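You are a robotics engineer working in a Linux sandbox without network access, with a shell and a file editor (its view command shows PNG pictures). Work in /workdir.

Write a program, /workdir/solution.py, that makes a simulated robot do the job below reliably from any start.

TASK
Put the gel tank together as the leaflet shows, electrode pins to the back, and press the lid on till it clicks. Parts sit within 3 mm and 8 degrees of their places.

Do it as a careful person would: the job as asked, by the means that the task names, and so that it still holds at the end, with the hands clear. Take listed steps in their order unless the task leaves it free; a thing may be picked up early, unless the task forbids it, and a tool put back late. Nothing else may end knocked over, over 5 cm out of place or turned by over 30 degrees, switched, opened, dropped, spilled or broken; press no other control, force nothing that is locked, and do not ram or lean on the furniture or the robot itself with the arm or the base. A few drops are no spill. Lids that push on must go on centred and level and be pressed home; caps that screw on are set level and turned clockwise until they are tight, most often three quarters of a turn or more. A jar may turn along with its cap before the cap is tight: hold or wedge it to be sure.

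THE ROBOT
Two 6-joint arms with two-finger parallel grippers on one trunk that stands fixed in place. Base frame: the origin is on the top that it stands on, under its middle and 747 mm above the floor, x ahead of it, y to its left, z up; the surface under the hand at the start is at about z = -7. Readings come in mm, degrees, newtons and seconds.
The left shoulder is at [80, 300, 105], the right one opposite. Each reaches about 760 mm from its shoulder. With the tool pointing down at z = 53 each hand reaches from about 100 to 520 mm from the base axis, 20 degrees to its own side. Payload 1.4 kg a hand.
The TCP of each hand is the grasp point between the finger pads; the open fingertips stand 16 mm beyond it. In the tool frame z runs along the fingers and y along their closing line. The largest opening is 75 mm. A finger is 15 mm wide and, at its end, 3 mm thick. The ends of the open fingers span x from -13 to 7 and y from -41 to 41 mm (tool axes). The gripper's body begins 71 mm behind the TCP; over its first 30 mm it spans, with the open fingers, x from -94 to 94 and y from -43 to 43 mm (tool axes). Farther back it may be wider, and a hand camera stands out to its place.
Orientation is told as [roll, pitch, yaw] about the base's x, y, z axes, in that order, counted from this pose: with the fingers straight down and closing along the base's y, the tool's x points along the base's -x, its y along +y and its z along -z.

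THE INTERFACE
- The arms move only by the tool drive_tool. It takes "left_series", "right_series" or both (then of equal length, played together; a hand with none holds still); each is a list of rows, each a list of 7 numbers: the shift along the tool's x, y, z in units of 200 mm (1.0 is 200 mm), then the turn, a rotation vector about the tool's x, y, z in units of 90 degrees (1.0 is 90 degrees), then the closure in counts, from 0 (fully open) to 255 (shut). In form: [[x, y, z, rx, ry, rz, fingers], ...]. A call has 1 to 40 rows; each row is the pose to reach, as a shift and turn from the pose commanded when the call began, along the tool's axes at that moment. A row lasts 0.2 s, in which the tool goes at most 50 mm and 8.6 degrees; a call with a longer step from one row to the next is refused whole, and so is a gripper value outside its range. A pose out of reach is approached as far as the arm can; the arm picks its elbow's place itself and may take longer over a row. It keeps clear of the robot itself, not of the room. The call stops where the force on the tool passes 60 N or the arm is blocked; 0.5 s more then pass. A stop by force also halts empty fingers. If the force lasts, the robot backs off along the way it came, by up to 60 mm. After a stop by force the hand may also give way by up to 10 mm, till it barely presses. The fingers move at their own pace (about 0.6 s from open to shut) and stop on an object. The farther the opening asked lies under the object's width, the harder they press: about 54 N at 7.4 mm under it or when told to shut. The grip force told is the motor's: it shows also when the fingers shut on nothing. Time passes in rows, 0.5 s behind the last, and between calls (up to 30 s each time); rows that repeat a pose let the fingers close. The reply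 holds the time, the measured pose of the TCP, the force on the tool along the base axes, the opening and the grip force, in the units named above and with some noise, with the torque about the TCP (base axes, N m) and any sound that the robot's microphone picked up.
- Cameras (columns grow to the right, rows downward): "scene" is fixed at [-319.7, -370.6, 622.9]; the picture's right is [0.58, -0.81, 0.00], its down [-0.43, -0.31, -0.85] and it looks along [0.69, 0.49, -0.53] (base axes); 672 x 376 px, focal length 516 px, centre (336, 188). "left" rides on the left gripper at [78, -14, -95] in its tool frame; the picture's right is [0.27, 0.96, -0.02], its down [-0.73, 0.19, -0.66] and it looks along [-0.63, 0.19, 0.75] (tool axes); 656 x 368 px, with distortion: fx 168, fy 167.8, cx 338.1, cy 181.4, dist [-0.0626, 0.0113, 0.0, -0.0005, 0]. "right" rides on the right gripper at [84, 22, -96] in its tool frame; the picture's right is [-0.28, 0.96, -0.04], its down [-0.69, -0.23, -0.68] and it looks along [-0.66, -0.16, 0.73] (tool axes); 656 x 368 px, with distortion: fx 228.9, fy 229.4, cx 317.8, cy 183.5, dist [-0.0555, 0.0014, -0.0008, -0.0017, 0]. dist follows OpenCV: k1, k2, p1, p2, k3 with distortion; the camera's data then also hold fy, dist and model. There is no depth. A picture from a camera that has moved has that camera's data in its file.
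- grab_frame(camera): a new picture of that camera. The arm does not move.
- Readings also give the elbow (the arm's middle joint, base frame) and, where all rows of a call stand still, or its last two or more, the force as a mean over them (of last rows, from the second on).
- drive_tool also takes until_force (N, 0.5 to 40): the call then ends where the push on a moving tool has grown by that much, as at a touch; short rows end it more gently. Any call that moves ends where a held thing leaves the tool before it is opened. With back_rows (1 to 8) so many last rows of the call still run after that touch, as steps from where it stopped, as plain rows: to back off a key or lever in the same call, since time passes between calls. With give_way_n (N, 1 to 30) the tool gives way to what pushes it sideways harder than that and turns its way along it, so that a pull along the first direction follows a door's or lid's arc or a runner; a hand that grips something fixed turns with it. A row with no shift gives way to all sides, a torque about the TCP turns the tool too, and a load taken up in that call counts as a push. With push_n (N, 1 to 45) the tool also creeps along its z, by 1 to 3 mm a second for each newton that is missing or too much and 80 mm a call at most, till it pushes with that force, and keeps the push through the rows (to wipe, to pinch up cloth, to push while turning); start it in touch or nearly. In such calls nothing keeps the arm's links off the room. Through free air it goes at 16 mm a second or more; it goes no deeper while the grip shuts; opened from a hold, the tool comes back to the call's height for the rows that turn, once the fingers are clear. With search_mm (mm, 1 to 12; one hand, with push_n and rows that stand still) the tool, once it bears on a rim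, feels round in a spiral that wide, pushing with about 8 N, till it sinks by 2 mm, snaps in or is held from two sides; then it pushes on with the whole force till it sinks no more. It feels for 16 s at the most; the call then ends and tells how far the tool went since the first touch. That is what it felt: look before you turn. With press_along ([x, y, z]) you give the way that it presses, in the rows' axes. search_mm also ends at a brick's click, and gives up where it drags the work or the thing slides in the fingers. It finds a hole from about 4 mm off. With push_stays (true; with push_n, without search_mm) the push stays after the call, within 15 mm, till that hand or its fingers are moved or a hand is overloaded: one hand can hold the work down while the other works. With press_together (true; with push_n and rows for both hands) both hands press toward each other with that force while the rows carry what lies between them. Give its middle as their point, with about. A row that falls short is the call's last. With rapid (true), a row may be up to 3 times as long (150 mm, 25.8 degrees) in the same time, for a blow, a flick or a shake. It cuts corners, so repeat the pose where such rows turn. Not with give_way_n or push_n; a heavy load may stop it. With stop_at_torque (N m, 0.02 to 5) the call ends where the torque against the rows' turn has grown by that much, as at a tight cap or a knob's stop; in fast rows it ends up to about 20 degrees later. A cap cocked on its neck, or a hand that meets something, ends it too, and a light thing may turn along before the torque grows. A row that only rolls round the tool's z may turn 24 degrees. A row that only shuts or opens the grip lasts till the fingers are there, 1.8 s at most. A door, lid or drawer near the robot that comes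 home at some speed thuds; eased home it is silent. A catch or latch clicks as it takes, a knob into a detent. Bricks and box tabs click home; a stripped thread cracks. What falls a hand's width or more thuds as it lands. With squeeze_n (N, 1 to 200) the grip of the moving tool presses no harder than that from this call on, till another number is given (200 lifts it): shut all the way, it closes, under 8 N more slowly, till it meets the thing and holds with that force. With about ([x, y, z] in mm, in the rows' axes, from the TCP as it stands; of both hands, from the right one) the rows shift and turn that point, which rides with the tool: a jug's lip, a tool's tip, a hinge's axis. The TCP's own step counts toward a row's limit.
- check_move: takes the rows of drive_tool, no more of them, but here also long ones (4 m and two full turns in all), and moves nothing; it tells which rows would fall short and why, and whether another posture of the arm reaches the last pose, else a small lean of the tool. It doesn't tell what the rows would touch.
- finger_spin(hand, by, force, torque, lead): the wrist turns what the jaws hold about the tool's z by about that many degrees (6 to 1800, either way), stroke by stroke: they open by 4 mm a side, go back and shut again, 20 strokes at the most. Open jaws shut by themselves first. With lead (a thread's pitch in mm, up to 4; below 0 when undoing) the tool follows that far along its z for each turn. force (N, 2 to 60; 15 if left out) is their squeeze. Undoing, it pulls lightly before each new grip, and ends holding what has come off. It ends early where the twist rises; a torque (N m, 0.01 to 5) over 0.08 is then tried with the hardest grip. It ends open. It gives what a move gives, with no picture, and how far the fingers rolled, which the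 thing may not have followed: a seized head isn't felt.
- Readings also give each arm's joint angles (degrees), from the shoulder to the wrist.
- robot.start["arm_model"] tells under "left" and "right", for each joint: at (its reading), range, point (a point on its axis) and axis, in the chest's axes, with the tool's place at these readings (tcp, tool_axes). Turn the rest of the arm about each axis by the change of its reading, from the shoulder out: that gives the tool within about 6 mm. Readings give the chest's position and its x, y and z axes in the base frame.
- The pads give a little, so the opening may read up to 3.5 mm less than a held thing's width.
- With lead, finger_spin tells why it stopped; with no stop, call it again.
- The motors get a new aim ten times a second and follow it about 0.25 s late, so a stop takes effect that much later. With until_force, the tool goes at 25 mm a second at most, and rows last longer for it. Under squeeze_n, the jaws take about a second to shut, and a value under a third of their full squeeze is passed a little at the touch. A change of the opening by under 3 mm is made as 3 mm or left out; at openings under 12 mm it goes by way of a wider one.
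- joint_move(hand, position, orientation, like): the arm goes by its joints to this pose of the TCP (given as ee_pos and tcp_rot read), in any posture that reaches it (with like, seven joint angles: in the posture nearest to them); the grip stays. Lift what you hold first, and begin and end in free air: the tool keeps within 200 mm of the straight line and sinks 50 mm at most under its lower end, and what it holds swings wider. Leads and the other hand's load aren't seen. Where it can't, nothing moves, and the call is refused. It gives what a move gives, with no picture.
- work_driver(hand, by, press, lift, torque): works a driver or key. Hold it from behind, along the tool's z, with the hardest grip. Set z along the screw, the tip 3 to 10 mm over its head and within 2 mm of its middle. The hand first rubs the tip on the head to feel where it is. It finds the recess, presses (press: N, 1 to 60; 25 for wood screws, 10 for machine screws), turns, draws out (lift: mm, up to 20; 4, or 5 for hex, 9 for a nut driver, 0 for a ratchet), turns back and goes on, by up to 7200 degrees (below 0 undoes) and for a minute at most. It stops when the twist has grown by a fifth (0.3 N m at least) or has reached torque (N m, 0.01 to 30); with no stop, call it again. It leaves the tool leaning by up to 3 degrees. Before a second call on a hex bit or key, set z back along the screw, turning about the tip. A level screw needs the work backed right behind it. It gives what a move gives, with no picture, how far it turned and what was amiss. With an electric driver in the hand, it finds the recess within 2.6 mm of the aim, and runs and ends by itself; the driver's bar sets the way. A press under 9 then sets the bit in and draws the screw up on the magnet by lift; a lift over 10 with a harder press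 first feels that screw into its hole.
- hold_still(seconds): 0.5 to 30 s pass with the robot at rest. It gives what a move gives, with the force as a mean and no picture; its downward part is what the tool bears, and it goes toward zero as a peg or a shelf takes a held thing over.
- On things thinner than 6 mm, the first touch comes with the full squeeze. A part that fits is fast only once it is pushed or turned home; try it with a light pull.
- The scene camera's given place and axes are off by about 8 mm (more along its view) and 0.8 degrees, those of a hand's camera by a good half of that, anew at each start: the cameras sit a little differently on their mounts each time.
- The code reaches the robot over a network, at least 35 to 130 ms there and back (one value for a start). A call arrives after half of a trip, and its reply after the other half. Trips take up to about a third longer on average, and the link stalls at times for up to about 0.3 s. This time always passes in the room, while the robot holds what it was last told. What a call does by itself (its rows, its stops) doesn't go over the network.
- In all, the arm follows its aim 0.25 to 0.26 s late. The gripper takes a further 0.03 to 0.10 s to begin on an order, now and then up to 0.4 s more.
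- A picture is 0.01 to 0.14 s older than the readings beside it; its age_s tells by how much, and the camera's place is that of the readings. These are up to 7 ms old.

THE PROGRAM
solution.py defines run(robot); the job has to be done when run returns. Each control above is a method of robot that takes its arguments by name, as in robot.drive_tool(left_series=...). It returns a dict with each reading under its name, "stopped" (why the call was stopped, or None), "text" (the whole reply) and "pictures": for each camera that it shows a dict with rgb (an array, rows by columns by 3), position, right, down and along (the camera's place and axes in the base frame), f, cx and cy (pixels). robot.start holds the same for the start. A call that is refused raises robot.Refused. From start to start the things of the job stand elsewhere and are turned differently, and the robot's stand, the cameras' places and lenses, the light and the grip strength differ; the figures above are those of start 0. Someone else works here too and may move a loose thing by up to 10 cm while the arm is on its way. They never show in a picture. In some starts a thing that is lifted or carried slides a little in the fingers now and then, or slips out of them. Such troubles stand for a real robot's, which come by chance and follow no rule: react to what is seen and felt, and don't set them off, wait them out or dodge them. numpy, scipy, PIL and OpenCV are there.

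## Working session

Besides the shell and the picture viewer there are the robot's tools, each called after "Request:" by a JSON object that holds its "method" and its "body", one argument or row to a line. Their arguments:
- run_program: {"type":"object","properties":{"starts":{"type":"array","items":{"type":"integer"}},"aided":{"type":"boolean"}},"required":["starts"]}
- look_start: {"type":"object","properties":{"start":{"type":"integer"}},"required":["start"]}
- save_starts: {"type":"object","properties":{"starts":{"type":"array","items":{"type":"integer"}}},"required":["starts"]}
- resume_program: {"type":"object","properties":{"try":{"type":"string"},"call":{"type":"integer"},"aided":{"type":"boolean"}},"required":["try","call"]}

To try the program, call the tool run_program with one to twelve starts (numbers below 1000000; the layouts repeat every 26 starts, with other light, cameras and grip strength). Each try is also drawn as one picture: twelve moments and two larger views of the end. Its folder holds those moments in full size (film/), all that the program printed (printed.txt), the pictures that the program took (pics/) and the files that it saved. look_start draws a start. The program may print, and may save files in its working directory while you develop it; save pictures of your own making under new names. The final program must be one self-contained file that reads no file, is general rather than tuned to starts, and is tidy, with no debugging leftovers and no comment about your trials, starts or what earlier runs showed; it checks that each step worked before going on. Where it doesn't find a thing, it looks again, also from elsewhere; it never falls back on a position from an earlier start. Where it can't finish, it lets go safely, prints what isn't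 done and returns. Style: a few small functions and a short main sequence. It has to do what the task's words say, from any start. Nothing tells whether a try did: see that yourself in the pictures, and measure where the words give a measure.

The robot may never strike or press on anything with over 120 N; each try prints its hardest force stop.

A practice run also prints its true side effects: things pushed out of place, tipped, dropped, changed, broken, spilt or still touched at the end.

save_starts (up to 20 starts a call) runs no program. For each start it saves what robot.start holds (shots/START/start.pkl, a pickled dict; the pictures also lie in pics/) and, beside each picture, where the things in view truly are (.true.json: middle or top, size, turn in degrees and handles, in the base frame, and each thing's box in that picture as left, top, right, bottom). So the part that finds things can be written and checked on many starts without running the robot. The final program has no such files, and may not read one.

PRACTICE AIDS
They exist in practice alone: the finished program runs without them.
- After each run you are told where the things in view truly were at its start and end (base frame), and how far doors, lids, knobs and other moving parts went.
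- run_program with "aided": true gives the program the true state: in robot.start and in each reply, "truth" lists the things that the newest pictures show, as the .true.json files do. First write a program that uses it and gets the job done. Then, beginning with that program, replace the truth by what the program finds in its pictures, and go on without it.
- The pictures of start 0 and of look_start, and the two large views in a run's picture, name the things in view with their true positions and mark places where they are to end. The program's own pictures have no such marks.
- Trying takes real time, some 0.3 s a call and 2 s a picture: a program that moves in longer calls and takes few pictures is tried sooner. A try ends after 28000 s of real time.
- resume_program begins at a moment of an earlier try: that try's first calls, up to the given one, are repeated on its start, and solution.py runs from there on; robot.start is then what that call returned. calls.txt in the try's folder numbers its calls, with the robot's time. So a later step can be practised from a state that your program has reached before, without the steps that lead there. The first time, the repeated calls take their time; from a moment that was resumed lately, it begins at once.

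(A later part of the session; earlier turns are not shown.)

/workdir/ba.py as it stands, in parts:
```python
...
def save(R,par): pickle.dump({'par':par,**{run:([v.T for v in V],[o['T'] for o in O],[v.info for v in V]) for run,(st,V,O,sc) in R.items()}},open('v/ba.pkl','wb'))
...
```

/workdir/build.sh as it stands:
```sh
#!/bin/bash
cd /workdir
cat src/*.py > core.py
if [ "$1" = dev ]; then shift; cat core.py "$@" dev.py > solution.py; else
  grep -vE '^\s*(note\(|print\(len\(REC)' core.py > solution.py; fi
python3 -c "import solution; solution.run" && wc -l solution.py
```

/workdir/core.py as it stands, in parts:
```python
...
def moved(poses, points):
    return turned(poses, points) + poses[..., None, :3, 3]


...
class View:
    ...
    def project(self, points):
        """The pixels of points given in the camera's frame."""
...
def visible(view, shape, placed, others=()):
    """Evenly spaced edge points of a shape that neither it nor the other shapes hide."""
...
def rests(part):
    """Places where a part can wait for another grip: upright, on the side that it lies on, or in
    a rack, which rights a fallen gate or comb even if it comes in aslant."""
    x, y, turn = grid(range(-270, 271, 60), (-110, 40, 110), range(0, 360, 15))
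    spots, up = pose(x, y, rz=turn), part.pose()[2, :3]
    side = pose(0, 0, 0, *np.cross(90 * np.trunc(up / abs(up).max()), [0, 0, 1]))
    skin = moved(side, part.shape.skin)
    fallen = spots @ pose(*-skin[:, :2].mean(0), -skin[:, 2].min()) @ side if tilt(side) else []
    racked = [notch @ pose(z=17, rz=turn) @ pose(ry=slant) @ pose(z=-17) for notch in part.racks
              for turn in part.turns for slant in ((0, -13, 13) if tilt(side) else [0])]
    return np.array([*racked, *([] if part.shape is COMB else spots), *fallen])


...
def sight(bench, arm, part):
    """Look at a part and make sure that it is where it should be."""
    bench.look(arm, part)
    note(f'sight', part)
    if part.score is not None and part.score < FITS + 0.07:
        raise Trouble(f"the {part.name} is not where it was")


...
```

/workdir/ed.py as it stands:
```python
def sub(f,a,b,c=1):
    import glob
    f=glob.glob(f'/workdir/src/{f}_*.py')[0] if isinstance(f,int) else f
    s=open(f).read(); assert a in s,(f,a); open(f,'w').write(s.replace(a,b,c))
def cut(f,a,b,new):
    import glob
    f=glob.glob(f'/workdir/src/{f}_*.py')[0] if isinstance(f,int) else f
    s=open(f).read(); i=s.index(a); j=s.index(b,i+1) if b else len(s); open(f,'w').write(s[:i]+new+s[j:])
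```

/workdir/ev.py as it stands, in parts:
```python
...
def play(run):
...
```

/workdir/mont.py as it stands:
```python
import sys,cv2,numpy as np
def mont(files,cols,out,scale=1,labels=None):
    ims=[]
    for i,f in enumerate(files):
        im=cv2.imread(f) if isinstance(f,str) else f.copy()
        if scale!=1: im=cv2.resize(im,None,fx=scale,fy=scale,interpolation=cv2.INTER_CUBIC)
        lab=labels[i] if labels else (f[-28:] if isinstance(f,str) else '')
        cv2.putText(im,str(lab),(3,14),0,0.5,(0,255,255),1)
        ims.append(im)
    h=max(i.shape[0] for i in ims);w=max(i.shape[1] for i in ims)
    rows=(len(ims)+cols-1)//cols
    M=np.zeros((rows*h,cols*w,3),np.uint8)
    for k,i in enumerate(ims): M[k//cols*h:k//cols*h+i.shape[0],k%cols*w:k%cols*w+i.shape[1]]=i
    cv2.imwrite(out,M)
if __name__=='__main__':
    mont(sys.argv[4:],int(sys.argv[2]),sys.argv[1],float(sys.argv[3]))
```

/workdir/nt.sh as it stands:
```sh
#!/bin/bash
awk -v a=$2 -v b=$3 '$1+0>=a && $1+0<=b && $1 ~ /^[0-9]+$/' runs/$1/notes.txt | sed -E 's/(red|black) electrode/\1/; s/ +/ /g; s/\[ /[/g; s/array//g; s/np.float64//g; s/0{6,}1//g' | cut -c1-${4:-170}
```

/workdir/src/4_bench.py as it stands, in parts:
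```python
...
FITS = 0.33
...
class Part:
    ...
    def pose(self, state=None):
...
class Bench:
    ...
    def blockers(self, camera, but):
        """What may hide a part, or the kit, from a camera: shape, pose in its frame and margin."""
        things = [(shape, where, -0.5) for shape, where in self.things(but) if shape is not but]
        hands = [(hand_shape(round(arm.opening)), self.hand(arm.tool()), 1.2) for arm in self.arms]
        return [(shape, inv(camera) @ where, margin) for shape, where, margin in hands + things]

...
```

```bash
cd /workdir && grep -n "def overlay" -A14 rp.py; cat > t35.py <<'E'
from ev import *
ims=[]
for i,b,v,p,old in play('031_start115'):
    if i in (179,181,184,188,190,200):
        im=v.rgb.astype(np.uint8).copy()
        big=cv2.resize(im,None,fx=4,fy=4,interpolation=cv2.INTER_CUBIC)
        where=inv(v.pose)@p.pose()
        idx=visible(v,p.shape,where,b.blockers(v.pose,p))
        px=v.project(moved(where,p.shape.points[idx]))
        for q in px: cv2.circle(big,(int(q[0]*4+2),int(q[1]*4+2)),1,(255,0,0),-1)
        c=(px.mean(0)*4).astype(int); c=np.clip(c,200,np.array(big.shape[1::-1])-200)
        ims.append(big[c[1]-200:c[1]+200,c[0]-200:c[0]+200]); print(i,len(idx),p.score)
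    if i>=200: break
from PIL import Image
Image.fromarray(np.vstack([np.hstack(ims[:3]),np.hstack(ims[3:])])).save('v/o.png')
E
timeout 570 python3 t35.py | tail -6
```

```text
23:def overlay(view, things, z=2, cam=None, hand=None, im=None, col=(0,255,255)):
24-    cam = view.pose if cam is None else cam
25-    if im is None: im = cv2.resize(np.asarray(view.picture['rgb'])[..., ::-1].astype(np.uint8), None, fx=z, fy=z, interpolation=cv2.INTER_CUBIC)
26-    free = view.free.copy()
27-    th = [(s, inv(cam) @ w) for s, w in things]
28-    if hand: th.append(hand)
29-    for k,(s, w) in enumerate(th):
30-        pts = moved(w, s.points); eye = inv(w)[:3, 3]
31-        view.free[3:-3,3:-3] = 1
32-        i = np.flatnonzero(view.cells(pts)[2] & s.shows(eye))
33-        if not len(i): continue
34-        i = i[~s.hides(s.points[i], eye, -0.03 - s.bevel)]
35-        for j,(o, ow) in enumerate(th):
36-            if j!=k and len(i): i = i[~o.hides(moved(inv(ow), pts[i]), inv(ow)[:3,3], -0.5)]
37-        for u, v in (view.project(pts[i]) + 0.5) * z:
179 53 0.4242406484479914
181 36 0.4402578907516992
184 35 0.5081928483789617
188 35 0.5005618159174601
190 34 0.42981841098965073
200 33 0.36686425839568526
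```

View /workdir/v/o.png

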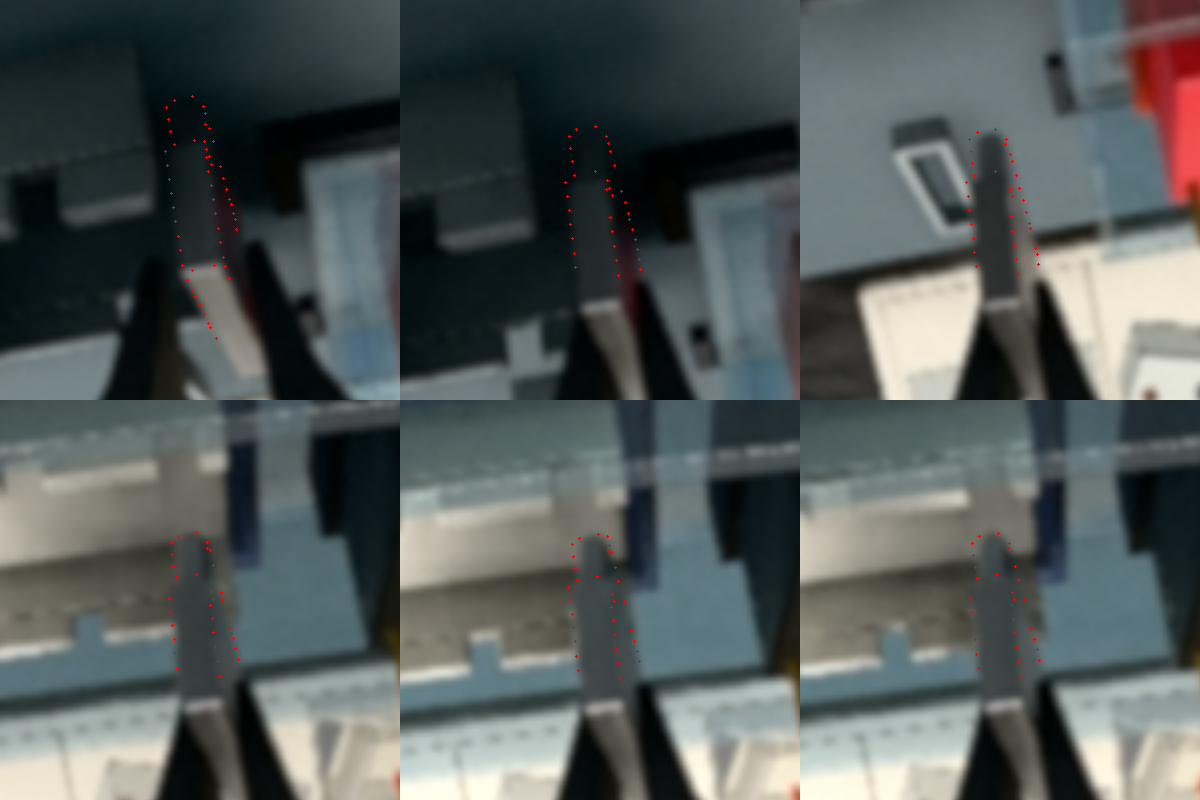

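```bash
cd /workdir && grep -H "TROUBLE.*not where" runs/0{16,18,19,2,3}*/notes.txt | grep hand | sed -E 's/ +/ /g' | cut -c1-230; echo; grep -H "shifted 5" runs/0{16,18,19,2,3}*/notes.txt | grep hand | sed -E 's/ +/ /g' | cut -c1-200; echo; grep -h " sight " runs/0{16,19,24,27}*/notes.txt | grep hand | awk '{for(i=1;i<=NF;i++) if($i=="sc") print $3, $(i+1)}' | sort -k2 -n | head -20 | tr '\n' ';'
```

```text
runs/018_start15/notes.txt:463 TROUBLE the gate is not where it was gate sc 0.4 at [-51.8 -1.3 43.7 0.2 -0.1 0.0] op 5.0 F [-1.1 -1.4 0.6] hand [ 1.5 -4.6 -2.7 6.2 -0.4 8.0]
runs/031_start115/notes.txt:190 TROUBLE the gate is not where it was gate sc 0.36 at [-52.7 -0.2 56.4 -0.2 0.0 0.5] op 4.7 F [-0.3 1.0 -0.5] hand [-2.5 -1.9 0.5 2.3 -1.0 4.6]
runs/031_start115/notes.txt:200 TROUBLE the gate is not where it was gate sc 0.37 at [-50.5 0.2 56.9 -0.2 -0.0 0.2] op 4.7 F [ 0.6 0.6 -0.4] hand [-2.8 -2.0 1.2 2.2 -0.7 4.7]

runs/018_start15/notes.txt:427 shifted 5 0.56 0.88 gate sc 0.57 at [152.5 -82.0 18.3 -61.4 -4.0 -7.8] op 5.0 F [-1.0 0.2 -0.1] hand [0.0 0.0 0.0 0.0 0.0 0.0]
runs/018_start21/notes.txt:155 shifted 5 0.37 0.76 black electrode sc 0.73 at [-175.9 -87.3 20.1 119.9 34.9 -98.8] op 53.9 F [-1.3 0.5 0.6] hand [0.0 0.0 0.0 0.0 0.0 0.0]
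runs/019_start68/notes.txt:138 shifted 5 0.41 0.62 tray sc 0.73 at [-360.0 139.4 -2.2 0.1 -0.3 89.7] op 53.4 F [-1.1 -0.1 -0.0] hand [0.0 0.0 0.0 0.0 0.0 0.0]
runs/022_start13/notes.txt:121 shifted 5 0.27 0.61 red electrode sc 0.63 at [-163.3 -32.7 12.7 11.5 -90.4 11.5] op 54.5 F [-1.5 1.0 -0.3] hand [0.0 0.0 0.0 0.0 0.0 0.0]
runs/031_start115/notes.txt:181 shifted 5 0.44 0.64 gate sc 0.42 at [135.2 -47.8 0.4 0.4 0.4 -1.1] op 4.7 F [-0.5 -0.6 0.3] hand [0.0 0.0 0.0 0.0 0.0 0.0]

k0.57 0.43;gate 0.47;gate 0.47;black 0.48;comb 0.48;k0.58 0.48;k0.70 0.48;comb 0.49;gate 0.49;k0.56 0.49;k0.69 0.49;comb 0.5;comb 0.5;gate 0.5;k0.60 0.5;k0.61 0.5;k0.65 0.5;k0.65 0.5;k0.66 0.5;k0.68 0.5;
```

```bash
cd /workdir && python3 - <<'E'
from ed import *
sub(7,"part.score < FITS + 0.07:","part.score < (FITS if part.arm else FITS + 0.07):")
sub(6,"pose(z=17, rz=turn) @ pose(ry=slant) @ pose(z=-17)","pose(z=14, rz=turn) @ pose(ry=slant) @ pose(z=-14)")
E
./build.sh dev ex11.py
```

```text
1557 solution.py
```

Request:
{"method": "run_program", "body": {
  "starts": [115,8,110,114,19,1],
  "aided": true
}}

```text
start 115: the program ran to its end; ended at 1667 s after 903 calls; force stops 0; side effects: none; picture: runs/032_start115/film.png
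truly, at the start (base frame, mm): black electrode middle [260.0, 132.0, 38.0], turned -90.0 degrees; red electrode middle [421.0, -190.0, 38.0], turned 91.0 degrees; gel casting tray middle [455.0, 283.0, 15.0], turned -156.0 degrees; casting gate middle [298.0, -156.0, 19.0], turned -90.0 degrees; casting gate middle [287.0, -208.0, 23.0], turned 91.0 degrees; yellow gel comb middle [310.0, 220.0, 23.0], turned -89.0 degrees; green gel comb middle [310.0, 250.0, 23.0], turned -89.0 degrees; orange gel comb middle [311.0, 189.0, 23.0], turned -89.0 degrees; gel tank lid middle [398.0, -381.0, 16.0], turned -27.0 degrees; teal lab t-shirt middle [408.0, 464.0, 39.0], its own corners (two of the hem, then the upper outer ends) [[417.0, 370.0, -1.0], [389.0, 474.0, -3.0], [538.0, 384.0, 8.0], [349.0, 394.0, -3.0]], the middle of its top edge [439.0, 574.0, 0.0], 12% lying open; gel tank middle [340.0, -29.0, 35.0], turned -89.0 degrees; gel tank kit board middle [340.0, -29.0, 11.0], turned -89.0 degrees; gel tank leaflet middle [605.0, -41.0, 128.0], turned -88.0 degrees
truly, at the end (base frame, mm): black electrode middle [340.0, 56.0, 46.0], turned -90.0 degrees; red electrode middle [342.0, -114.0, 46.0], turned -90.0 degrees; gel casting tray middle [340.0, -30.0, 39.0], turned 91.0 degrees; casting gate middle [340.0, 19.0, 47.0], turned -89.0 degrees; casting gate middle [341.0, -78.0, 47.0], turned -89.0 degrees; yellow gel comb middle [340.0, -6.0, 47.0], turned -89.0 degrees; green gel comb middle [341.0, -30.0, 47.0], turned -89.0 degrees; orange gel comb middle [341.0, -54.0, 47.0], turned -89.0 degrees; gel tank lid middle [341.0, -29.0, 76.0], turned -89.0 degrees; teal lab t-shirt middle [407.0, 464.0, 39.0], its own corners (two of the hem, then the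 upper outer ends) [[417.0, 370.0, 0.0], [389.0, 474.0, -3.0], [538.0, 385.0, 8.0], [349.0, 394.0, -3.0]], the middle of its top edge [439.0, 574.0, 0.0], 12% lying open; gel tank middle [341.0, -29.0, 35.0], turned -89.0 degrees; gel tank kit board middle [341.0, -29.0, 11.0], turned -89.0 degrees
Trying again: DROP gate.
Trying again: DROP comb.
Trying again: the jaws did not get round the comb.
Trying again: the comb did not go in.
Trying again: the comb is not where it was.
The tank is together and the lid has clicked.
real 5301 cpu 398

start 8: the program ran to its end; ended at 2441 s after 1244 calls; force stops 0; side effects: none; picture: runs/032_start8/film.png
truly, at the start (base frame, mm): black electrode middle [416.0, -259.0, 43.0], turned 83.0 degrees; red electrode middle [292.0, 88.0, 43.0], turned 72.0 degrees; gel casting tray middle [538.0, 234.0, 20.0], turned -150.0 degrees; casting gate middle [279.0, -190.0, 23.0], turned 84.0 degrees; casting gate middle [279.0, -244.0, 27.0], turned 83.0 degrees; yellow gel comb middle [358.0, 192.0, 28.0], turned -97.0 degrees; green gel comb middle [354.0, 160.0, 28.0], turned -97.0 degrees; orange gel comb middle [361.0, 223.0, 28.0], turned 83.0 degrees; gel tank lid middle [327.0, -344.0, 23.0], turned 174.0 degrees; teal lab t-shirt middle [485.0, 413.0, 43.0], its own corners (two of the hem, then the upper outer ends) [[482.0, 319.0, 3.0], [467.0, 426.0, 1.0], [604.0, 318.0, 11.0], [418.0, 352.0, 1.0]], the middle of its top edge [529.0, 519.0, 4.0], 12% lying open; gel tank middle [357.0, -67.0, 40.0], turned -97.0 degrees; gel tank kit board middle [357.0, -67.0, 16.0], turned -97.0 degrees; gel tank leaflet middle [625.0, -102.0, 132.0], turned -98.0 degrees
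truly, at the end (base frame, mm): black electrode middle [369.0, 20.0, 51.0], turned -97.0 degrees; red electrode middle [349.0, -154.0, 51.0], turned -97.0 degrees; gel casting tray middle [359.0, -66.0, 44.0], turned 83.0 degrees; casting gate middle [365.0, -17.0, 52.0], turned 83.0 degrees; casting gate middle [354.0, -115.0, 52.0], turned 83.0 degrees; yellow gel comb middle [362.0, -42.0, 53.0], turned -97.0 degrees; green gel comb middle [359.0, -66.0, 53.0], turned -97.0 degrees; orange gel comb middle [357.0, -91.0, 53.0], turned 83.0 degrees; gel tank lid middle [358.0, -67.0, 82.0], turned -97.0 degrees; teal lab t-shirt middle [485.0, 413.0, 43.0], its own corners (two of the hem, then the upper outer ends) [[482.0, 319.0, 3.0], [467.0, 426.0, 1.0], [604.0, 318.0, 11.0], [418.0, 352.0, 1.0]], the middle of its top edge [529.0, 519.0, 4.0], 12% lying open; gel tank middle [358.0, -67.0, 40.0], turned -97.0 degrees; gel tank kit board middle [357.0, -67.0, 16.0], turned -97.0 degrees
Trying again: DROP gate.
Trying again: DROP comb.
Trying again: the comb is not where it was.
Trying again: the lid is not where it was.
Trying again: the lid did not go in.
Trying again: the lid did not go in.
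The tank is together and the lid has clicked.
real 3825 cpu 676

start 110: the program ran to its end; ended at 1326 s after 771 calls; force stops 0; side effects: none; picture: runs/032_start110/film.png
truly, at the start (base frame, mm): black electrode middle [277.0, 153.0, 40.0], turned -95.0 degrees; red electrode middle [423.0, -215.0, 40.0], turned -92.0 degrees; gel casting tray middle [444.0, 199.0, 15.0], turned 70.0 degrees; casting gate middle [281.0, -226.0, 23.0], turned 88.0 degrees; yellow gel comb middle [328.0, 192.0, 24.0], turned 88.0 degrees; green gel comb middle [331.0, 256.0, 24.0], turned 88.0 degrees; orange gel comb middle [330.0, 224.0, 24.0], turned 88.0 degrees; gel tank lid middle [365.0, -409.0, 16.0], turned -130.0 degrees; teal lab t-shirt middle [441.0, 448.0, 39.0], its own corners (two of the hem, then the upper outer ends) [[445.0, 354.0, -2.0], [423.0, 459.0, -4.0], [566.0, 362.0, 7.0], [378.0, 382.0, -4.0]], the middle of its top edge [478.0, 557.0, -1.0], 12% lying open; gel tank middle [348.0, -40.0, 36.0], turned -92.0 degrees; gel tank kit board middle [348.0, -40.0, 12.0], turned -92.0 degrees; gel tank leaflet middle [619.0, -53.0, 128.0], turned -94.0 degrees
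truly, at the end (base frame, mm): black electrode middle [352.0, 49.0, 48.0], turned -92.0 degrees; red electrode middle [344.0, -130.0, 48.0], turned -93.0 degrees; gel casting tray middle [348.0, -41.0, 41.0], turned -93.0 degrees; casting gate middle [345.0, -92.0, 49.0], turned 87.0 degrees; casting gate middle [350.0, 9.0, 49.0], turned -92.0 degrees; yellow gel comb middle [349.0, -16.0, 49.0], turned 87.0 degrees; green gel comb middle [348.0, -41.0, 49.0], turned 88.0 degrees; orange gel comb middle [347.0, -67.0, 49.0], turned 87.0 degrees; gel tank lid middle [348.0, -41.0, 79.0], turned -93.0 degrees; teal lab t-shirt middle [441.0, 448.0, 37.0], its own corners (two of the hem, then the upper outer ends) [[445.0, 354.0, -2.0], [423.0, 459.0, -3.0], [566.0, 362.0, 7.0], [378.0, 382.0, -4.0]], the middle of its top edge [478.0, 557.0, -1.0], 12% lying open; gel tank middle [348.0, -41.0, 36.0], turned -93.0 degrees; gel tank kit board middle [348.0, -41.0, 12.0], turned -92.0 degrees
Trying again: DROP gate.
Trying again: DROP comb.
The tank is together and the lid has clicked.
real 2433 cpu 276

start 114: the program ran to its end; ended at 1417 s after 802 calls; force stops 0; side effects: none; picture: runs/032_start114/film.png
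truly, at the start (base frame, mm): black electrode middle [264.0, 115.0, 38.0], turned 88.0 degrees; red electrode middle [468.0, -182.0, 38.0], turned 97.0 degrees; gel casting tray middle [463.0, 280.0, 14.0], turned 143.0 degrees; casting gate middle [325.0, -181.0, 22.0], turned 97.0 degrees; casting gate middle [329.0, -216.0, 22.0], turned 97.0 degrees; yellow gel comb middle [300.0, 268.0, 22.0], turned 97.0 degrees; green gel comb middle [304.0, 236.0, 22.0], turned 97.0 degrees; orange gel comb middle [308.0, 204.0, 22.0], turned 97.0 degrees; gel tank lid middle [396.0, -339.0, 17.0], turned -5.0 degrees; teal lab t-shirt middle [378.0, 475.0, 37.0], its own corners (two of the hem, then the upper outer ends) [[397.0, 383.0, -3.0], [358.0, 483.0, -5.0], [515.0, 410.0, 5.0], [327.0, 399.0, -6.0]], the middle of its top edge [396.0, 588.0, -2.0], 12% lying open; gel tank middle [365.0, -22.0, 34.0], turned -83.0 degrees; gel tank kit board middle [365.0, -22.0, 10.0], turned -83.0 degrees; gel tank leaflet middle [633.0, 10.0, 126.0], turned -83.0 degrees
truly, at the end (base frame, mm): black electrode middle [354.0, 66.0, 46.0], turned -83.0 degrees; red electrode middle [377.0, -111.0, 46.0], turned -83.0 degrees; gel casting tray middle [365.0, -22.0, 39.0], turned 97.0 degrees; casting gate middle [371.0, -72.0, 47.0], turned 97.0 degrees; casting gate middle [358.0, 28.0, 47.0], turned -83.0 degrees; yellow gel comb middle [361.0, 3.0, 48.0], turned 97.0 degrees; green gel comb middle [364.0, -22.0, 48.0], turned 97.0 degrees; orange gel comb middle [367.0, -47.0, 48.0], turned 97.0 degrees; gel tank lid middle [365.0, -22.0, 78.0], turned -83.0 degrees; teal lab t-shirt middle [378.0, 475.0, 37.0], its own corners (two of the hem, then the upper outer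 ends) [[397.0, 383.0, -3.0], [358.0, 483.0, -5.0], [515.0, 410.0, 5.0], [327.0, 399.0, -6.0]], the middle of its top edge [396.0, 588.0, -2.0], 12% lying open; gel tank middle [365.0, -22.0, 34.0], turned -83.0 degrees; gel tank kit board middle [365.0, -22.0, 10.0], turned -83.0 degrees
Trying again: DROP gate.
Trying again: the jaws missed the gate.
Trying again: DROP comb.
The tank is together and the lid has clicked.
real 2105 cpu 372

start 19: the program ran to its end; ended at 1165 s after 639 calls; force stops 0; side effects: none; picture: runs/032_start19/film.png
truly, at the start (base frame, mm): black electrode middle [258.0, 81.0, 41.0], turned 96.0 degrees; red electrode middle [446.0, -211.0, 41.0], turned 93.0 degrees; gel casting tray middle [455.0, 179.0, 18.0], turned 103.0 degrees; casting gate middle [312.0, -227.0, 26.0], turned 96.0 degrees; casting gate middle [315.0, -260.0, 26.0], turned 96.0 degrees; yellow gel comb middle [298.0, 206.0, 26.0], turned 96.0 degrees; green gel comb middle [304.0, 144.0, 26.0], turned 96.0 degrees; orange gel comb middle [301.0, 175.0, 26.0], turned -84.0 degrees; gel tank lid middle [444.0, -387.0, 19.0], turned 9.0 degrees; teal lab t-shirt middle [378.0, 422.0, 42.0], its own corners (two of the hem, then the upper outer ends) [[395.0, 330.0, 2.0], [358.0, 431.0, 0.0], [514.0, 354.0, 10.0], [325.0, 348.0, -1.0]], the middle of its top edge [399.0, 535.0, 3.0], 12% lying open; gel tank middle [353.0, -74.0, 38.0], turned -84.0 degrees; gel tank kit board middle [353.0, -74.0, 14.0], turned -84.0 degrees; gel tank leaflet middle [631.0, -66.0, 131.0], turned -85.0 degrees
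truly, at the end (base frame, mm): black electrode middle [345.0, 11.0, 49.0], turned -85.0 degrees; red electrode middle [362.0, -161.0, 49.0], turned -85.0 degrees; gel casting tray middle [354.0, -75.0, 42.0], turned 96.0 degrees; casting gate middle [349.0, -26.0, 50.0], turned -84.0 degrees; casting gate middle [359.0, -123.0, 50.0], turned 96.0 degrees; yellow gel comb middle [351.0, -51.0, 51.0], turned 96.0 degrees; green gel comb middle [354.0, -75.0, 51.0], turned -84.0 degrees; orange gel comb middle [356.0, -99.0, 51.0], turned -84.0 degrees; gel tank lid middle [353.0, -74.0, 80.0], turned -84.0 degrees; teal lab t-shirt middle [378.0, 422.0, 42.0], its own corners (two of the hem, then the upper outer ends) [[395.0, 330.0, 2.0], [358.0, 431.0, 0.0], [514.0, 354.0, 10.0], [325.0, 348.0, -1.0]], the middle of its top edge [399.0, 535.0, 3.0], 12% lying open; gel tank middle [353.0, -74.0, 38.0], turned -84.0 degrees; gel tank kit board middle [353.0, -74.0, 14.0], turned -84.0 degrees
Trying again: DROP gate.
Trying again: DROP comb.
The tank is together and the lid has clicked.
real 1773 cpu 325

start 1: the program ran to its end; ended at 1366 s after 744 calls; force stops 0; side effects: none; picture: runs/032_start1/film.png
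truly, at the start (base frame, mm): red electrode middle [439.0, -193.0, 39.0], turned -97.0 degrees; gel casting tray middle [442.0, 290.0, 15.0], turned 105.0 degrees; casting gate middle [303.0, -160.0, 23.0], turned 91.0 degrees; casting gate middle [304.0, -195.0, 23.0], turned -88.0 degrees; yellow gel comb middle [323.0, 226.0, 24.0], turned -88.0 degrees; green gel comb middle [322.0, 290.0, 24.0], turned 91.0 degrees; orange gel comb middle [322.0, 258.0, 24.0], turned 91.0 degrees; gel tank lid middle [381.0, -332.0, 18.0], turned 135.0 degrees; teal lab t-shirt middle [418.0, 489.0, 38.0], its own corners (two of the hem, then the upper outer ends) [[429.0, 395.0, -2.0], [399.0, 499.0, -4.0], [549.0, 411.0, 6.0], [360.0, 419.0, -4.0]], the middle of its top edge [447.0, 600.0, -1.0], 12% lying open; gel tank middle [358.0, -5.0, 36.0], turned -89.0 degrees; gel tank kit board middle [358.0, -5.0, 11.0], turned -89.0 degrees; gel tank leaflet middle [635.0, -49.0, 127.0], turned -88.0 degrees
truly, at the end (base frame, mm): black electrode middle [357.0, 86.0, 47.0], turned -89.0 degrees; red electrode middle [361.0, -94.0, 47.0], turned -89.0 degrees; gel casting tray middle [358.0, -3.0, 40.0], turned 91.0 degrees; casting gate middle [357.0, 48.0, 48.0], turned -89.0 degrees; casting gate middle [360.0, -54.0, 48.0], turned -89.0 degrees; yellow gel comb middle [358.0, 22.0, 49.0], turned -89.0 degrees; green gel comb middle [358.0, -3.0, 49.0], turned 91.0 degrees; orange gel comb middle [359.0, -29.0, 49.0], turned 91.0 degrees; gel tank lid middle [359.0, -4.0, 79.0], turned -89.0 degrees; teal lab t-shirt middle [418.0, 489.0, 37.0], its own corners (two of the hem, then the upper outer ends) [[429.0, 395.0, -2.0], [399.0, 499.0, -4.0], [549.0, 412.0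, 7.0], [360.0, 419.0, -4.0]], the middle of its top edge [447.0, 600.0, -1.0], 12% lying open; gel tank middle [359.0, -4.0, 36.0], turned -89.0 degrees
Trying again: DROP gate.
Trying again: the jaws missed the gate.
Trying again: DROP comb.
Trying again: the comb did not go in.
The tank is together and the lid has clicked.
real 2566 cpu 356
```

```bash
cd /workdir && mkdir -p keep/src032 && cp src/* keep/src032/ && n=$(grep -m1 "plan.* lid" runs/032_start8/notes.txt | cut -d' ' -f1) && ./nt.sh 032_start8 $n 1300 190 | grep -v "sighting" | awk 'NR<=40 || /TROUBLE|plan|stuck|refound|inspect|placed|shifted/' | head -90
```

```text
899 inspect 0.71 [0.8 -0.1 0.0 -0.3 -1.0 0.1]
899 placed comb sc 0.74 at [0.2 0.0 0.0 -0.0 -1.0 0.3] op 74.9 F [-4.9 -3.0 -3.1]
899 plan [('right', 55, 10, ([0.0, 0.0]))] lid sc 0 at [291.0 2.4 0.1 -1.2 0.7 -89.1] op 74.9 F [-4.9 -3.0 -3.1]
901 sight lid sc 0.12 at [291.0 2.4 0.1 -1.2 0.7 -89.1] op 74.9 F [1.8 0.2 0.6]
901 TROUBLE the lid is not where it was lid sc 0.12 at [291.0 2.4 0.1 -1.2 0.7 -89.1] op 74.9 F [1.8 0.2 0.6]
913 refound lid sc 0.12 at [269.1 -46.2 0.4 -2.1 1.8 -89.3] op 74.9 F [-1.5 0.5 -1.3]
913 plan [('right', 14, 10, ([0.0, 0.0]))] lid sc 0.12 at [269.1 -46.2 0.4 -2.1 1.8 -89.3] op 74.9 F [-1.5 0.5 -1.3]
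915 sight lid sc 0.75 at [268.6 -46.2 0.4 -2.5 2.2 -89.3] op 74.9 F [1.8 -0.9 1.0]
919 sight lid sc 0.74 at [268.4 -46.2 0.2 -2.5 2.5 -89.3] op 32.3 F [-1.8 0.0 -1.0]
921 pregrip [0.3 0.0 0.3 -0.0 0.2 0.0]
922 sight lid sc 0.71 at [268.4 -46.1 0.0 -2.4 2.5 -89.4] op 32.3 F [-1.5 0.2 -1.1]
924 sight lid sc 0.67 at [269.3 -46.2 -0.0 -0.8 0.4 -89.3] op 14.8 F [-1.4 0.6 -0.1] hand [-0.1 -0.1 0.0 -0.8 0.4 0.0]
927 sight lid sc 0.59 at [269.2 -51.7 95.0 -2.0 -0.4 -89.2] op 14.8 F [-1.6 0.7 -7.4] hand [-0.1 -0.1 0.1 -1.1 0.4 0.0]
929 shifted 0.4 0.29 0.68 lid sc 0.59 at [1.3 -2.7 92.8 -1.1 -0.8 -0.4] op 14.8 F [-2.7 -2.0 -4.9] hand [-0.1 -0.1 0.1 -1.1 0.4 0.0]
929 sight lid sc 0.68 at [1.8 -3.0 91.4 -0.4 -1.1 -1.0] op 14.8 F [-2.7 -2.0 -4.9] hand [0.4 0.6 1.3 -0.2 0.7 0.4]
931 sight lid sc 0.61 at [1.2 -3.0 88.6 -0.6 -1.4 -0.4] op 14.8 F [0.0 -1.2 -3.8] hand [1.0 0.7 0.4 0.1 1.0 0.6]
933 sight lid sc 0.65 at [1.4 -1.7 83.1 -0.9 -1.0 0.1] op 14.8 F [-1.0 -1.2 -3.6] hand [1.4 0.9 -0.2 0.3 1.3 0.6]
935 sight lid sc 0.63 at [0.8 -0.4 85.5 0.0 -0.6 -0.1] op 14.8 F [2.5 1.6 -1.7] hand [1.5 0.9 -0.5 0.4 1.4 0.6]
937 sight lid sc 0.66 at [1.7 -0.8 89.4 -0.2 -0.1 0.0] op 14.8 F [-1.6 -1.3 -3.8] hand [1.6 1.0 -0.6 0.5 1.4 0.6]
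939 sight lid sc 0.65 at [-1.1 0.8 90.7 0.2 0.0 0.1] op 14.8 F [-1.1 -2.3 -4.0] hand [1.7 1.0 -0.7 0.6 1.4 0.6]
940 down 19 creep lid sc 0.65 at [-0.2 -0.5 15.9 -0.0 -0.3 0.0] op 14.8 F [-3.4 -4.3 -5.2] hand [1.7 1.0 -0.7 0.6 1.4 0.6]
941 down 11 creep lid sc 0.65 at [1.2 -0.4 8.4 -0.1 -0.4 -0.0] op 14.8 F [-0.3 -0.5 -4.3] hand [1.7 1.0 -0.7 0.6 1.4 0.6]
942 down 3 creep lid sc 0.65 at [1.8 0.2 7.2 0.3 0.0 -0.1] op 14.8 F [0.1 0.0 -1.3] hand [1.7 1.0 -0.7 0.6 1.4 0.6]
943 down -3 creep lid sc 0.65 at [2.3 0.0 5.6 0.6 -0.2 -0.1] op 14.8 F [-3.2 -1.6 -0.1] hand [1.7 1.0 -0.7 0.6 1.4 0.6]
944 down -3 steady lid sc 0.65 at [2.7 0.5 5.4 0.9 -0.3 -0.3] op 14.8 F [0.6 0.7 0.7] hand [1.7 1.0 -0.7 0.6 1.4 0.6]
944 stuck 5 (0, 0)
946 sight lid sc 0.6 at [0.9 -1.6 73.1 -0.1 -0.1 -0.0] op 14.8 F [0.1 0.2 -2.7] hand [1.8 1.0 -0.8 0.6 1.5 0.7]
948 sight lid sc 0.62 at [0.5 -1.2 72.8 0.0 -0.1 -0.1] op 14.8 F [-0.4 -0.4 -3.1] hand [1.8 1.0 -0.9 0.6 1.6 0.7]
950 sight lid sc 0.61 at [0.2 0.4 72.4 0.1 -0.2 -0.1] op 14.8 F [2.0 2.1 -2.9] hand [1.9 1.1 -0.9 0.7 1.7 0.7]
951 down 2 creep lid sc 0.61 at [1.4 -0.6 7.1 0.2 -0.2 -0.2] op 14.8 F [1.0 2.7 0.9] hand [1.9 1.1 -0.9 0.7 1.7 0.7]
952 down -3 creep lid sc 0.61 at [3.0 -0.3 6.1 0.8 -0.2 -0.4] op 14.8 F [-0.9 -0.2 0.2] hand [1.9 1.1 -0.9 0.7 1.7 0.7]
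953 down -3 steady lid sc 0.61 at [3.3 -0.0 5.6 0.7 -0.5 -0.2] op 14.8 F [-0.5 0.6 0.7] hand [1.9 1.1 -0.9 0.7 1.7 0.7]
953 stuck 6 (0, 0)
955 sight lid sc 0.61 at [0.1 0.8 73.5 -0.1 -0.0 -0.1] op 14.8 F [-0.2 0.2 -3.0] hand [1.9 1.1 -1.0 0.7 1.7 0.7]
957 sight lid sc 0.6 at [-0.3 0.6 73.2 0.1 -0.2 -0.2] op 14.8 F [0.3 0.6 -3.9] hand [1.9 1.1 -1.1 0.7 1.8 0.7]
959 sight lid sc 0.6 at [1.2 1.2 73.5 -0.1 -0.3 -0.2] op 14.8 F [0.9 1.2 -1.7] hand [2.0 1.1 -1.1 0.7 1.8 0.7]
961 sight lid sc 0.62 at [0.6 0.9 73.4 -0.3 -0.3 -0.1] op 14.8 F [0.7 0.1 -2.2] hand [2.0 1.1 -1.1 0.8 1.9 0.7]
962 down 3 creep lid sc 0.62 at [1.7 -2.5 7.8 -0.2 -0.2 0.1] op 14.8 F [1.0 3.3 0.5] hand [2.0 1.1 -1.1 0.8 1.9 0.7]
963 down -3 creep lid sc 0.62 at [3.2 -2.2 5.8 0.5 -0.4 0.0] op 14.8 F [1.4 1.9 2.2] hand [2.0 1.1 -1.1 0.8 1.9 0.7]
964 down -3 steady lid sc 0.62 at [3.1 -2.0 5.9 0.7 -0.2 -0.1] op 14.8 F [-0.9 0.0 0.7] hand [2.0 1.1 -1.1 0.8 1.9 0.7]
964 stuck 6 (0, 2)
975 stuck 6 (0, -2)
982 stuck 6 (1.5, 0)
989 stuck 5 (-1.5, 0)
997 stuck 11 (0, 4)
1007 stuck 15 (0, -4)
1018 stuck 11 (2, 2.5)
1029 stuck 6 (-2, -2.5)
1038 stuck 7 (2, -2.5)
1049 stuck 6 (-2, 2.5)
1049 TROUBLE the lid did not go in lid sc 0.65 at [0.2 0.2 68.7 0.6 -0.3 -0.1] op 14.8 F [-0.1 1.6 2.5] hand [2.0 1.2 -1.3 1.0 2.6 0.8]
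1066 stuck 21 (0, 0)
1071 stuck 21 (0, 0)
1079 stuck 13 (0, 2)
1083 stuck 16 (0, -2)
1093 stuck 6 (1.5, 0)
1102 stuck 6 (-1.5, 0)
1113 stuck 6 (0, 4)
1124 stuck 7 (0, -4)
1131 stuck 6 (2, 2.5)
1140 stuck 6 (-2, -2.5)
1147 stuck 6 (2, -2.5)
1158 stuck 6 (-2, 2.5)
1158 TROUBLE the lid did not go in lid sc 0.65 at [-0.5 -0.6 68.9 0.5 -0.4 -0.3] op 14.8 F [-4.5 -1.7 0.6] hand [2.0 1.2 -1.4 1.1 3.8 0.9]
1183 refound lid sc 0.65 at [271.0 46.3 -0.6 -1.3 1.4 -89.6] op 74.5 F [-0.2 0.4 1.0]
1183 plan [('right', 14, 30, ([0.0, 0.0]))] lid sc 0.65 at [271.0 46.3 -0.6 -1.3 1.4 -89.6] op 74.5 F [-0.2 0.4 1.0]
1225 inspect 0.70 [5.1 -0.8 0.9 0.5 0.6 -0.5]
1225 placed lid sc 0.58 at [-0.3 0.9 0.2 0.7 -0.1 -0.6] op 74.9 F [-2.3 -2.0 -1.4]
```

```bash
cd /workdir && for d in runs/032_*; do echo == $d; grep -E "EXP|shuffle|placed comb|TROUBLE.*comb" $d/notes.txt | sed -E 's/ +/ /g; s/\[ /[/g; s/ op .*//; s/comb sc//' | cut -c1-110; done
```

```text
== runs/032_start1
374 EXP -3.2  0.79 at [0.2 2.2 4.6 -0.3 0.2 0.0]
388 placed  0.82 at [-0.2 -0.1 -0.3 0.2 0.4 -0.3]
408 TROUBLE DROP comb  0.62 at [-228.6 76.5 55.1 18.6 16.0 -97.1]
516 TROUBLE the comb did not go in  0.78 at [-74.9 -107.3 16.7 0.4 -90.3 -0.4]
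545 placed  0.83 at [0.3 -0.9 0.8 0.1 -0.4 -0.2]
591 placed  0.86 at [-4.2 -0.8 -0.1 0.7 15.3 0.0]
635 placed  0.77 at [-0.2 -0.1 -0.3 -0.0 -0.3 0.7]
664 EXP -3.2  0.85 at [-0.0 -1.9 4.1 0.4 -0.4 0.1]
665 shuffle 3  0.85 at [-0.3 -0.0 4.0 0.1 -0.0 0.0]
666 shuffle -3  0.85 at [0.5 -0.9 4.1 0.7 -0.6 -0.0]
667 shuffle 5  0.85 at [-0.6 3.3 1.8 0.1 -0.1 0.0]
668 shuffle -5  0.85 at [1.2 -0.1 1.4 1.1 -0.8 0.1]
681 placed  0.84 at [0.9 0.0 -0.2 0.0 -0.4 0.1]
== runs/032_start110
398 EXP -3.2  0.76 at [0.2 -1.4 -0.1 0.2 -0.2 -0.1]
402 EXP 3.0  0.76 at [0.1 3.0 3.6 0.2 0.0 -0.0]
416 placed  0.8 at [-0.2 2.1 1.9 3.9 1.3 0.5]
455 placed  0.76 at [0.1 -0.3 -0.0 0.3 0.3 -0.3]
475 TROUBLE DROP comb  0.79 at [-264.9 90.7 54.3 1.3 21.8 -8.3]
526 placed  0.85 at [0.2 -0.3 1.5 0.1 -0.1 -0.2]
577 placed  0.85 at [-5.8 -2.7 3.5 -3.9 18.1 0.6]
621 placed  0.78 at [-0.7 0.2 -0.1 0.2 0.6 0.3]
652 EXP -3.2  0.78 at [-0.3 -1.7 3.1 0.2 -0.5 -0.1]
653 shuffle 3  0.78 at [-0.9 -0.1 3.0 -0.2 -0.2 -0.0]
654 shuffle -3  0.78 at [0.4 -1.7 3.2 0.5 -0.7 -0.3]
655 shuffle 5  0.78 at [-0.9 0.4 3.0 -0.4 -0.0 -0.2]
656 shuffle -5  0.78 at [0.6 -1.4 3.5 0.7 -0.6 -0.2]
657 shuffle 0  0.78 at [-0.4 -0.7 3.4 0.5 -0.4 -0.0]
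671 placed  0.78 at [-0.9 -2.0 2.3 -4.0 0.5 0.4]
712 placed  0.77 at [-0.5 0.2 0.0 0.1 0.4 -0.4]
== runs/032_start114
433 EXP -3.2  0.73 at [0.9 -1.8 4.1 0.4 -0.6 0.1]
447 placed  0.7 at [-0.0 -2.3 2.4 -4.6 1.3 0.1]
484 placed  0.76 at [0.4 -0.5 0.1 -0.3 -0.3 -0.1]
504 TROUBLE DROP comb  0.74 at [-216.5 91.0 57.1 9.6 20.2 -50.0]
555 placed  0.81 at [-0.0 1.2 0.1 -0.0 0.3 -0.4]
594 placed  0.73 at [-3.0 0.0 0.4 0.3 12.5 0.0]
619 shuffle 3  0.81 at [0.9 -1.0 3.3 0.5 -0.1 -0.0]
620 shuffle -3  0.81 at [0.0 0.7 3.3 -0.0 0.4 -0.0]
621 shuffle 5  0.81 at [1.0 -0.9 3.2 0.4 -0.1 -0.0]
622 shuffle -5  0.81 at [-1.5 1.2 0.6 -0.6 0.9 0.1]
636 placed  0.74 at [-0.5 1.2 -0.5 0.4 -0.7 0.3]
671 EXP -3.2  0.74 at [0.2 -2.6 5.7 0.4 -0.8 -0.1]
672 shuffle 3  0.74 at [-0.7 -1.1 5.6 -0.3 -0.2 -0.2]
673 shuffle -3  0.74 at [-0.1 -1.8 5.6 0.1 -0.7 -0.2]
674 shuffle 5  0.74 at [-0.4 -1.0 5.2 -0.5 -0.4 -0.4]
675 shuffle -5  0.74 at [0.8 -2.9 5.7 0.3 -1.0 0.0]
676 shuffle 0  0.74 at [-0.0 -2.0 5.5 0.1 -0.8 0.1]
689 placed  0.77 at [-0.5 -1.5 2.0 -4.3 0.0 -0.1]
734 placed  0.8 at [0.2 0.5 -0.0 -0.1 -0.1 -0.7]
== runs/032_start115
351 EXP -3.2  0.74 at [0.3 -2.3 3.3 0.3 -0.5 0.1]
365 placed  0.69 at [-0.5 -2.2 2.1 -4.5 0.4 0.5]
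404 placed  0.67 at [-0.2 -0.0 -0.0 -0.7 1.2 -0.8]
424 TROUBLE DROP comb  0.68 at [-180.7 38.8 53.0 24.7 10.8 -129.3]
445 TROUBLE the jaws did not get round the comb  0.6 at [-185.8 35.8 0.4 33.1 -70.4 43.7]
564 TROUBLE the comb did not go in  0.73 at [-305.7 -27.1 14.6 18.6 -0.4 178.9]
636 shuffle 3  0.89 at [-2.8 -0.7 1.8 0.4 0.8 -0.1]
637 shuffle -3  0.89 at [-2.5 -0.1 2.3 -0.8 0.7 0.1]
638 shuffle 5  0.89 at [-3.8 -0.7 2.4 0.6 1.0 0.2]
639 shuffle -5  0.89 at [-2.8 -0.1 2.7 -1.0 0.8 0.4]
640 shuffle 0  0.89 at [-3.6 0.2 2.4 -0.2 1.1 0.3]
653 placed  0.61 at [12.5 3.6 -3.6 0.3 -3.1 0.2]
662 TROUBLE the comb is not where it was  0.24 at [-315.1 -32.5 2.1 4.5 0.8 179.7]
711 placed  0.87 at [0.8 -0.1 -0.5 0.0 -1.1 0.3]
751 placed  0.7 at [-2.6 -1.1 -6.7 0.8 0.1 0.1]
788 placed  0.56 at [0.2 -0.5 -0.3 0.5 -0.7 0.5]
821 EXP -3.2  0.74 at [-0.4 -2.1 3.4 -0.0 -0.2 -0.1]
822 shuffle 3  0.74 at [-1.0 0.5 2.1 -0.2 -0.1 -0.1]
823 shuffle -3  0.74 at [0.6 -1.1 0.5 0.4 -0.3 0.3]
837 placed  0.81 at [-0.4 -1.1 0.1 -0.3 0.9 0.7]
== runs/032_start19
406 EXP -3.2  0.55 at [0.9 -2.2 4.5 0.2 -0.7 0.1]
420 placed  0.74 at [-0.1 0.1 0.2 -0.2 0.5 0.6]
440 TROUBLE DROP comb  0.66 at [-214.2 76.1 53.1 -25.7 11.3 131.3]
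491 placed  0.86 at [0.4 -0.5 0.7 -0.2 -0.1 -0.0]
529 placed  0.73 at [0.2 0.7 -0.0 -0.4 -0.2 -0.1]
562 EXP -3.2  0.79 at [0.0 -2.6 3.2 -0.0 -0.3 0.0]
563 shuffle 3  0.79 at [-0.8 0.1 3.1 -0.2 -0.3 -0.2]
564 shuffle -3  0.79 at [1.1 -1.8 3.2 -0.1 -0.5 0.0]
565 shuffle 5  0.79 at [-0.2 1.7 0.7 -0.3 -0.2 -0.0]
579 placed  0.8 at [0.7 0.5 0.6 0.2 -0.4 0.5]
== runs/032_start8
406 EXP -3.2  0.72 at [0.5 -1.4 4.6 0.4 -0.5 0.1]
420 placed  0.74 at [-0.7 0.6 -0.0 -0.0 0.8 0.4]
440 TROUBLE DROP comb  0.7 at [-297.8 70.8 54.9 -2.6 22.1 10.7]
489 placed  0.7 at [0.8 0.2 0.2 0.2 -0.3 -0.3]
534 placed  0.4 at [0.7 0.2 -0.5 0.4 -0.1 -0.2]
577 placed  0.41 at [0.5 -0.0 -0.1 0.1 0.2 -0.2]
618 placed  0.52 at [1.2 1.1 2.3 0.1 -1.6 0.0]
661 placed  0.52 at [1.2 0.2 -0.5 -0.2 -2.3 0.3]
702 placed  0.57 at [1.2 -0.0 0.3 -0.0 -2.4 0.4]
705 TROUBLE the comb is not where it was  0.4 at [-105.2 -106.0 4.2 122.0 -16.5 117.1]
757 placed  0.43 at [0.8 0.0 -0.2 0.6 -0.3 -0.2]
801 placed  0.81 at [-4.7 0.6 0.6 0.3 15.3 -0.5]
830 shuffle 3  0.62 at [0.3 -1.0 2.4 0.0 -0.1 0.1]
831 shuffle -3  0.62 at [-0.7 0.3 3.0 -0.2 0.1 0.0]
832 shuffle 5  0.62 at [0.7 -1.9 2.3 0.5 -0.1 -0.2]
833 shuffle -5  0.62 at [-1.2 0.7 3.1 -0.8 0.7 0.1]
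834 shuffle 0  0.62 at [-0.2 0.1 2.7 -0.2 0.1 0.2]
848 placed  0.74 at [0.1 -0.1 -0.0 -0.0 -1.1 0.7]
883 EXP -3.2  0.72 at [-0.6 2.1 4.3 -0.4 0.5 0.0]
884 shuffle 3  0.72 at [-0.1 0.3 2.7 -0.2 0.3 -0.2]
885 shuffle -3  0.72 at [-1.3 1.3 0.9 -0.2 0.3 0.1]
899 placed  0.74 at [0.2 0.0 0.0 -0.0 -1.0 0.3]
```

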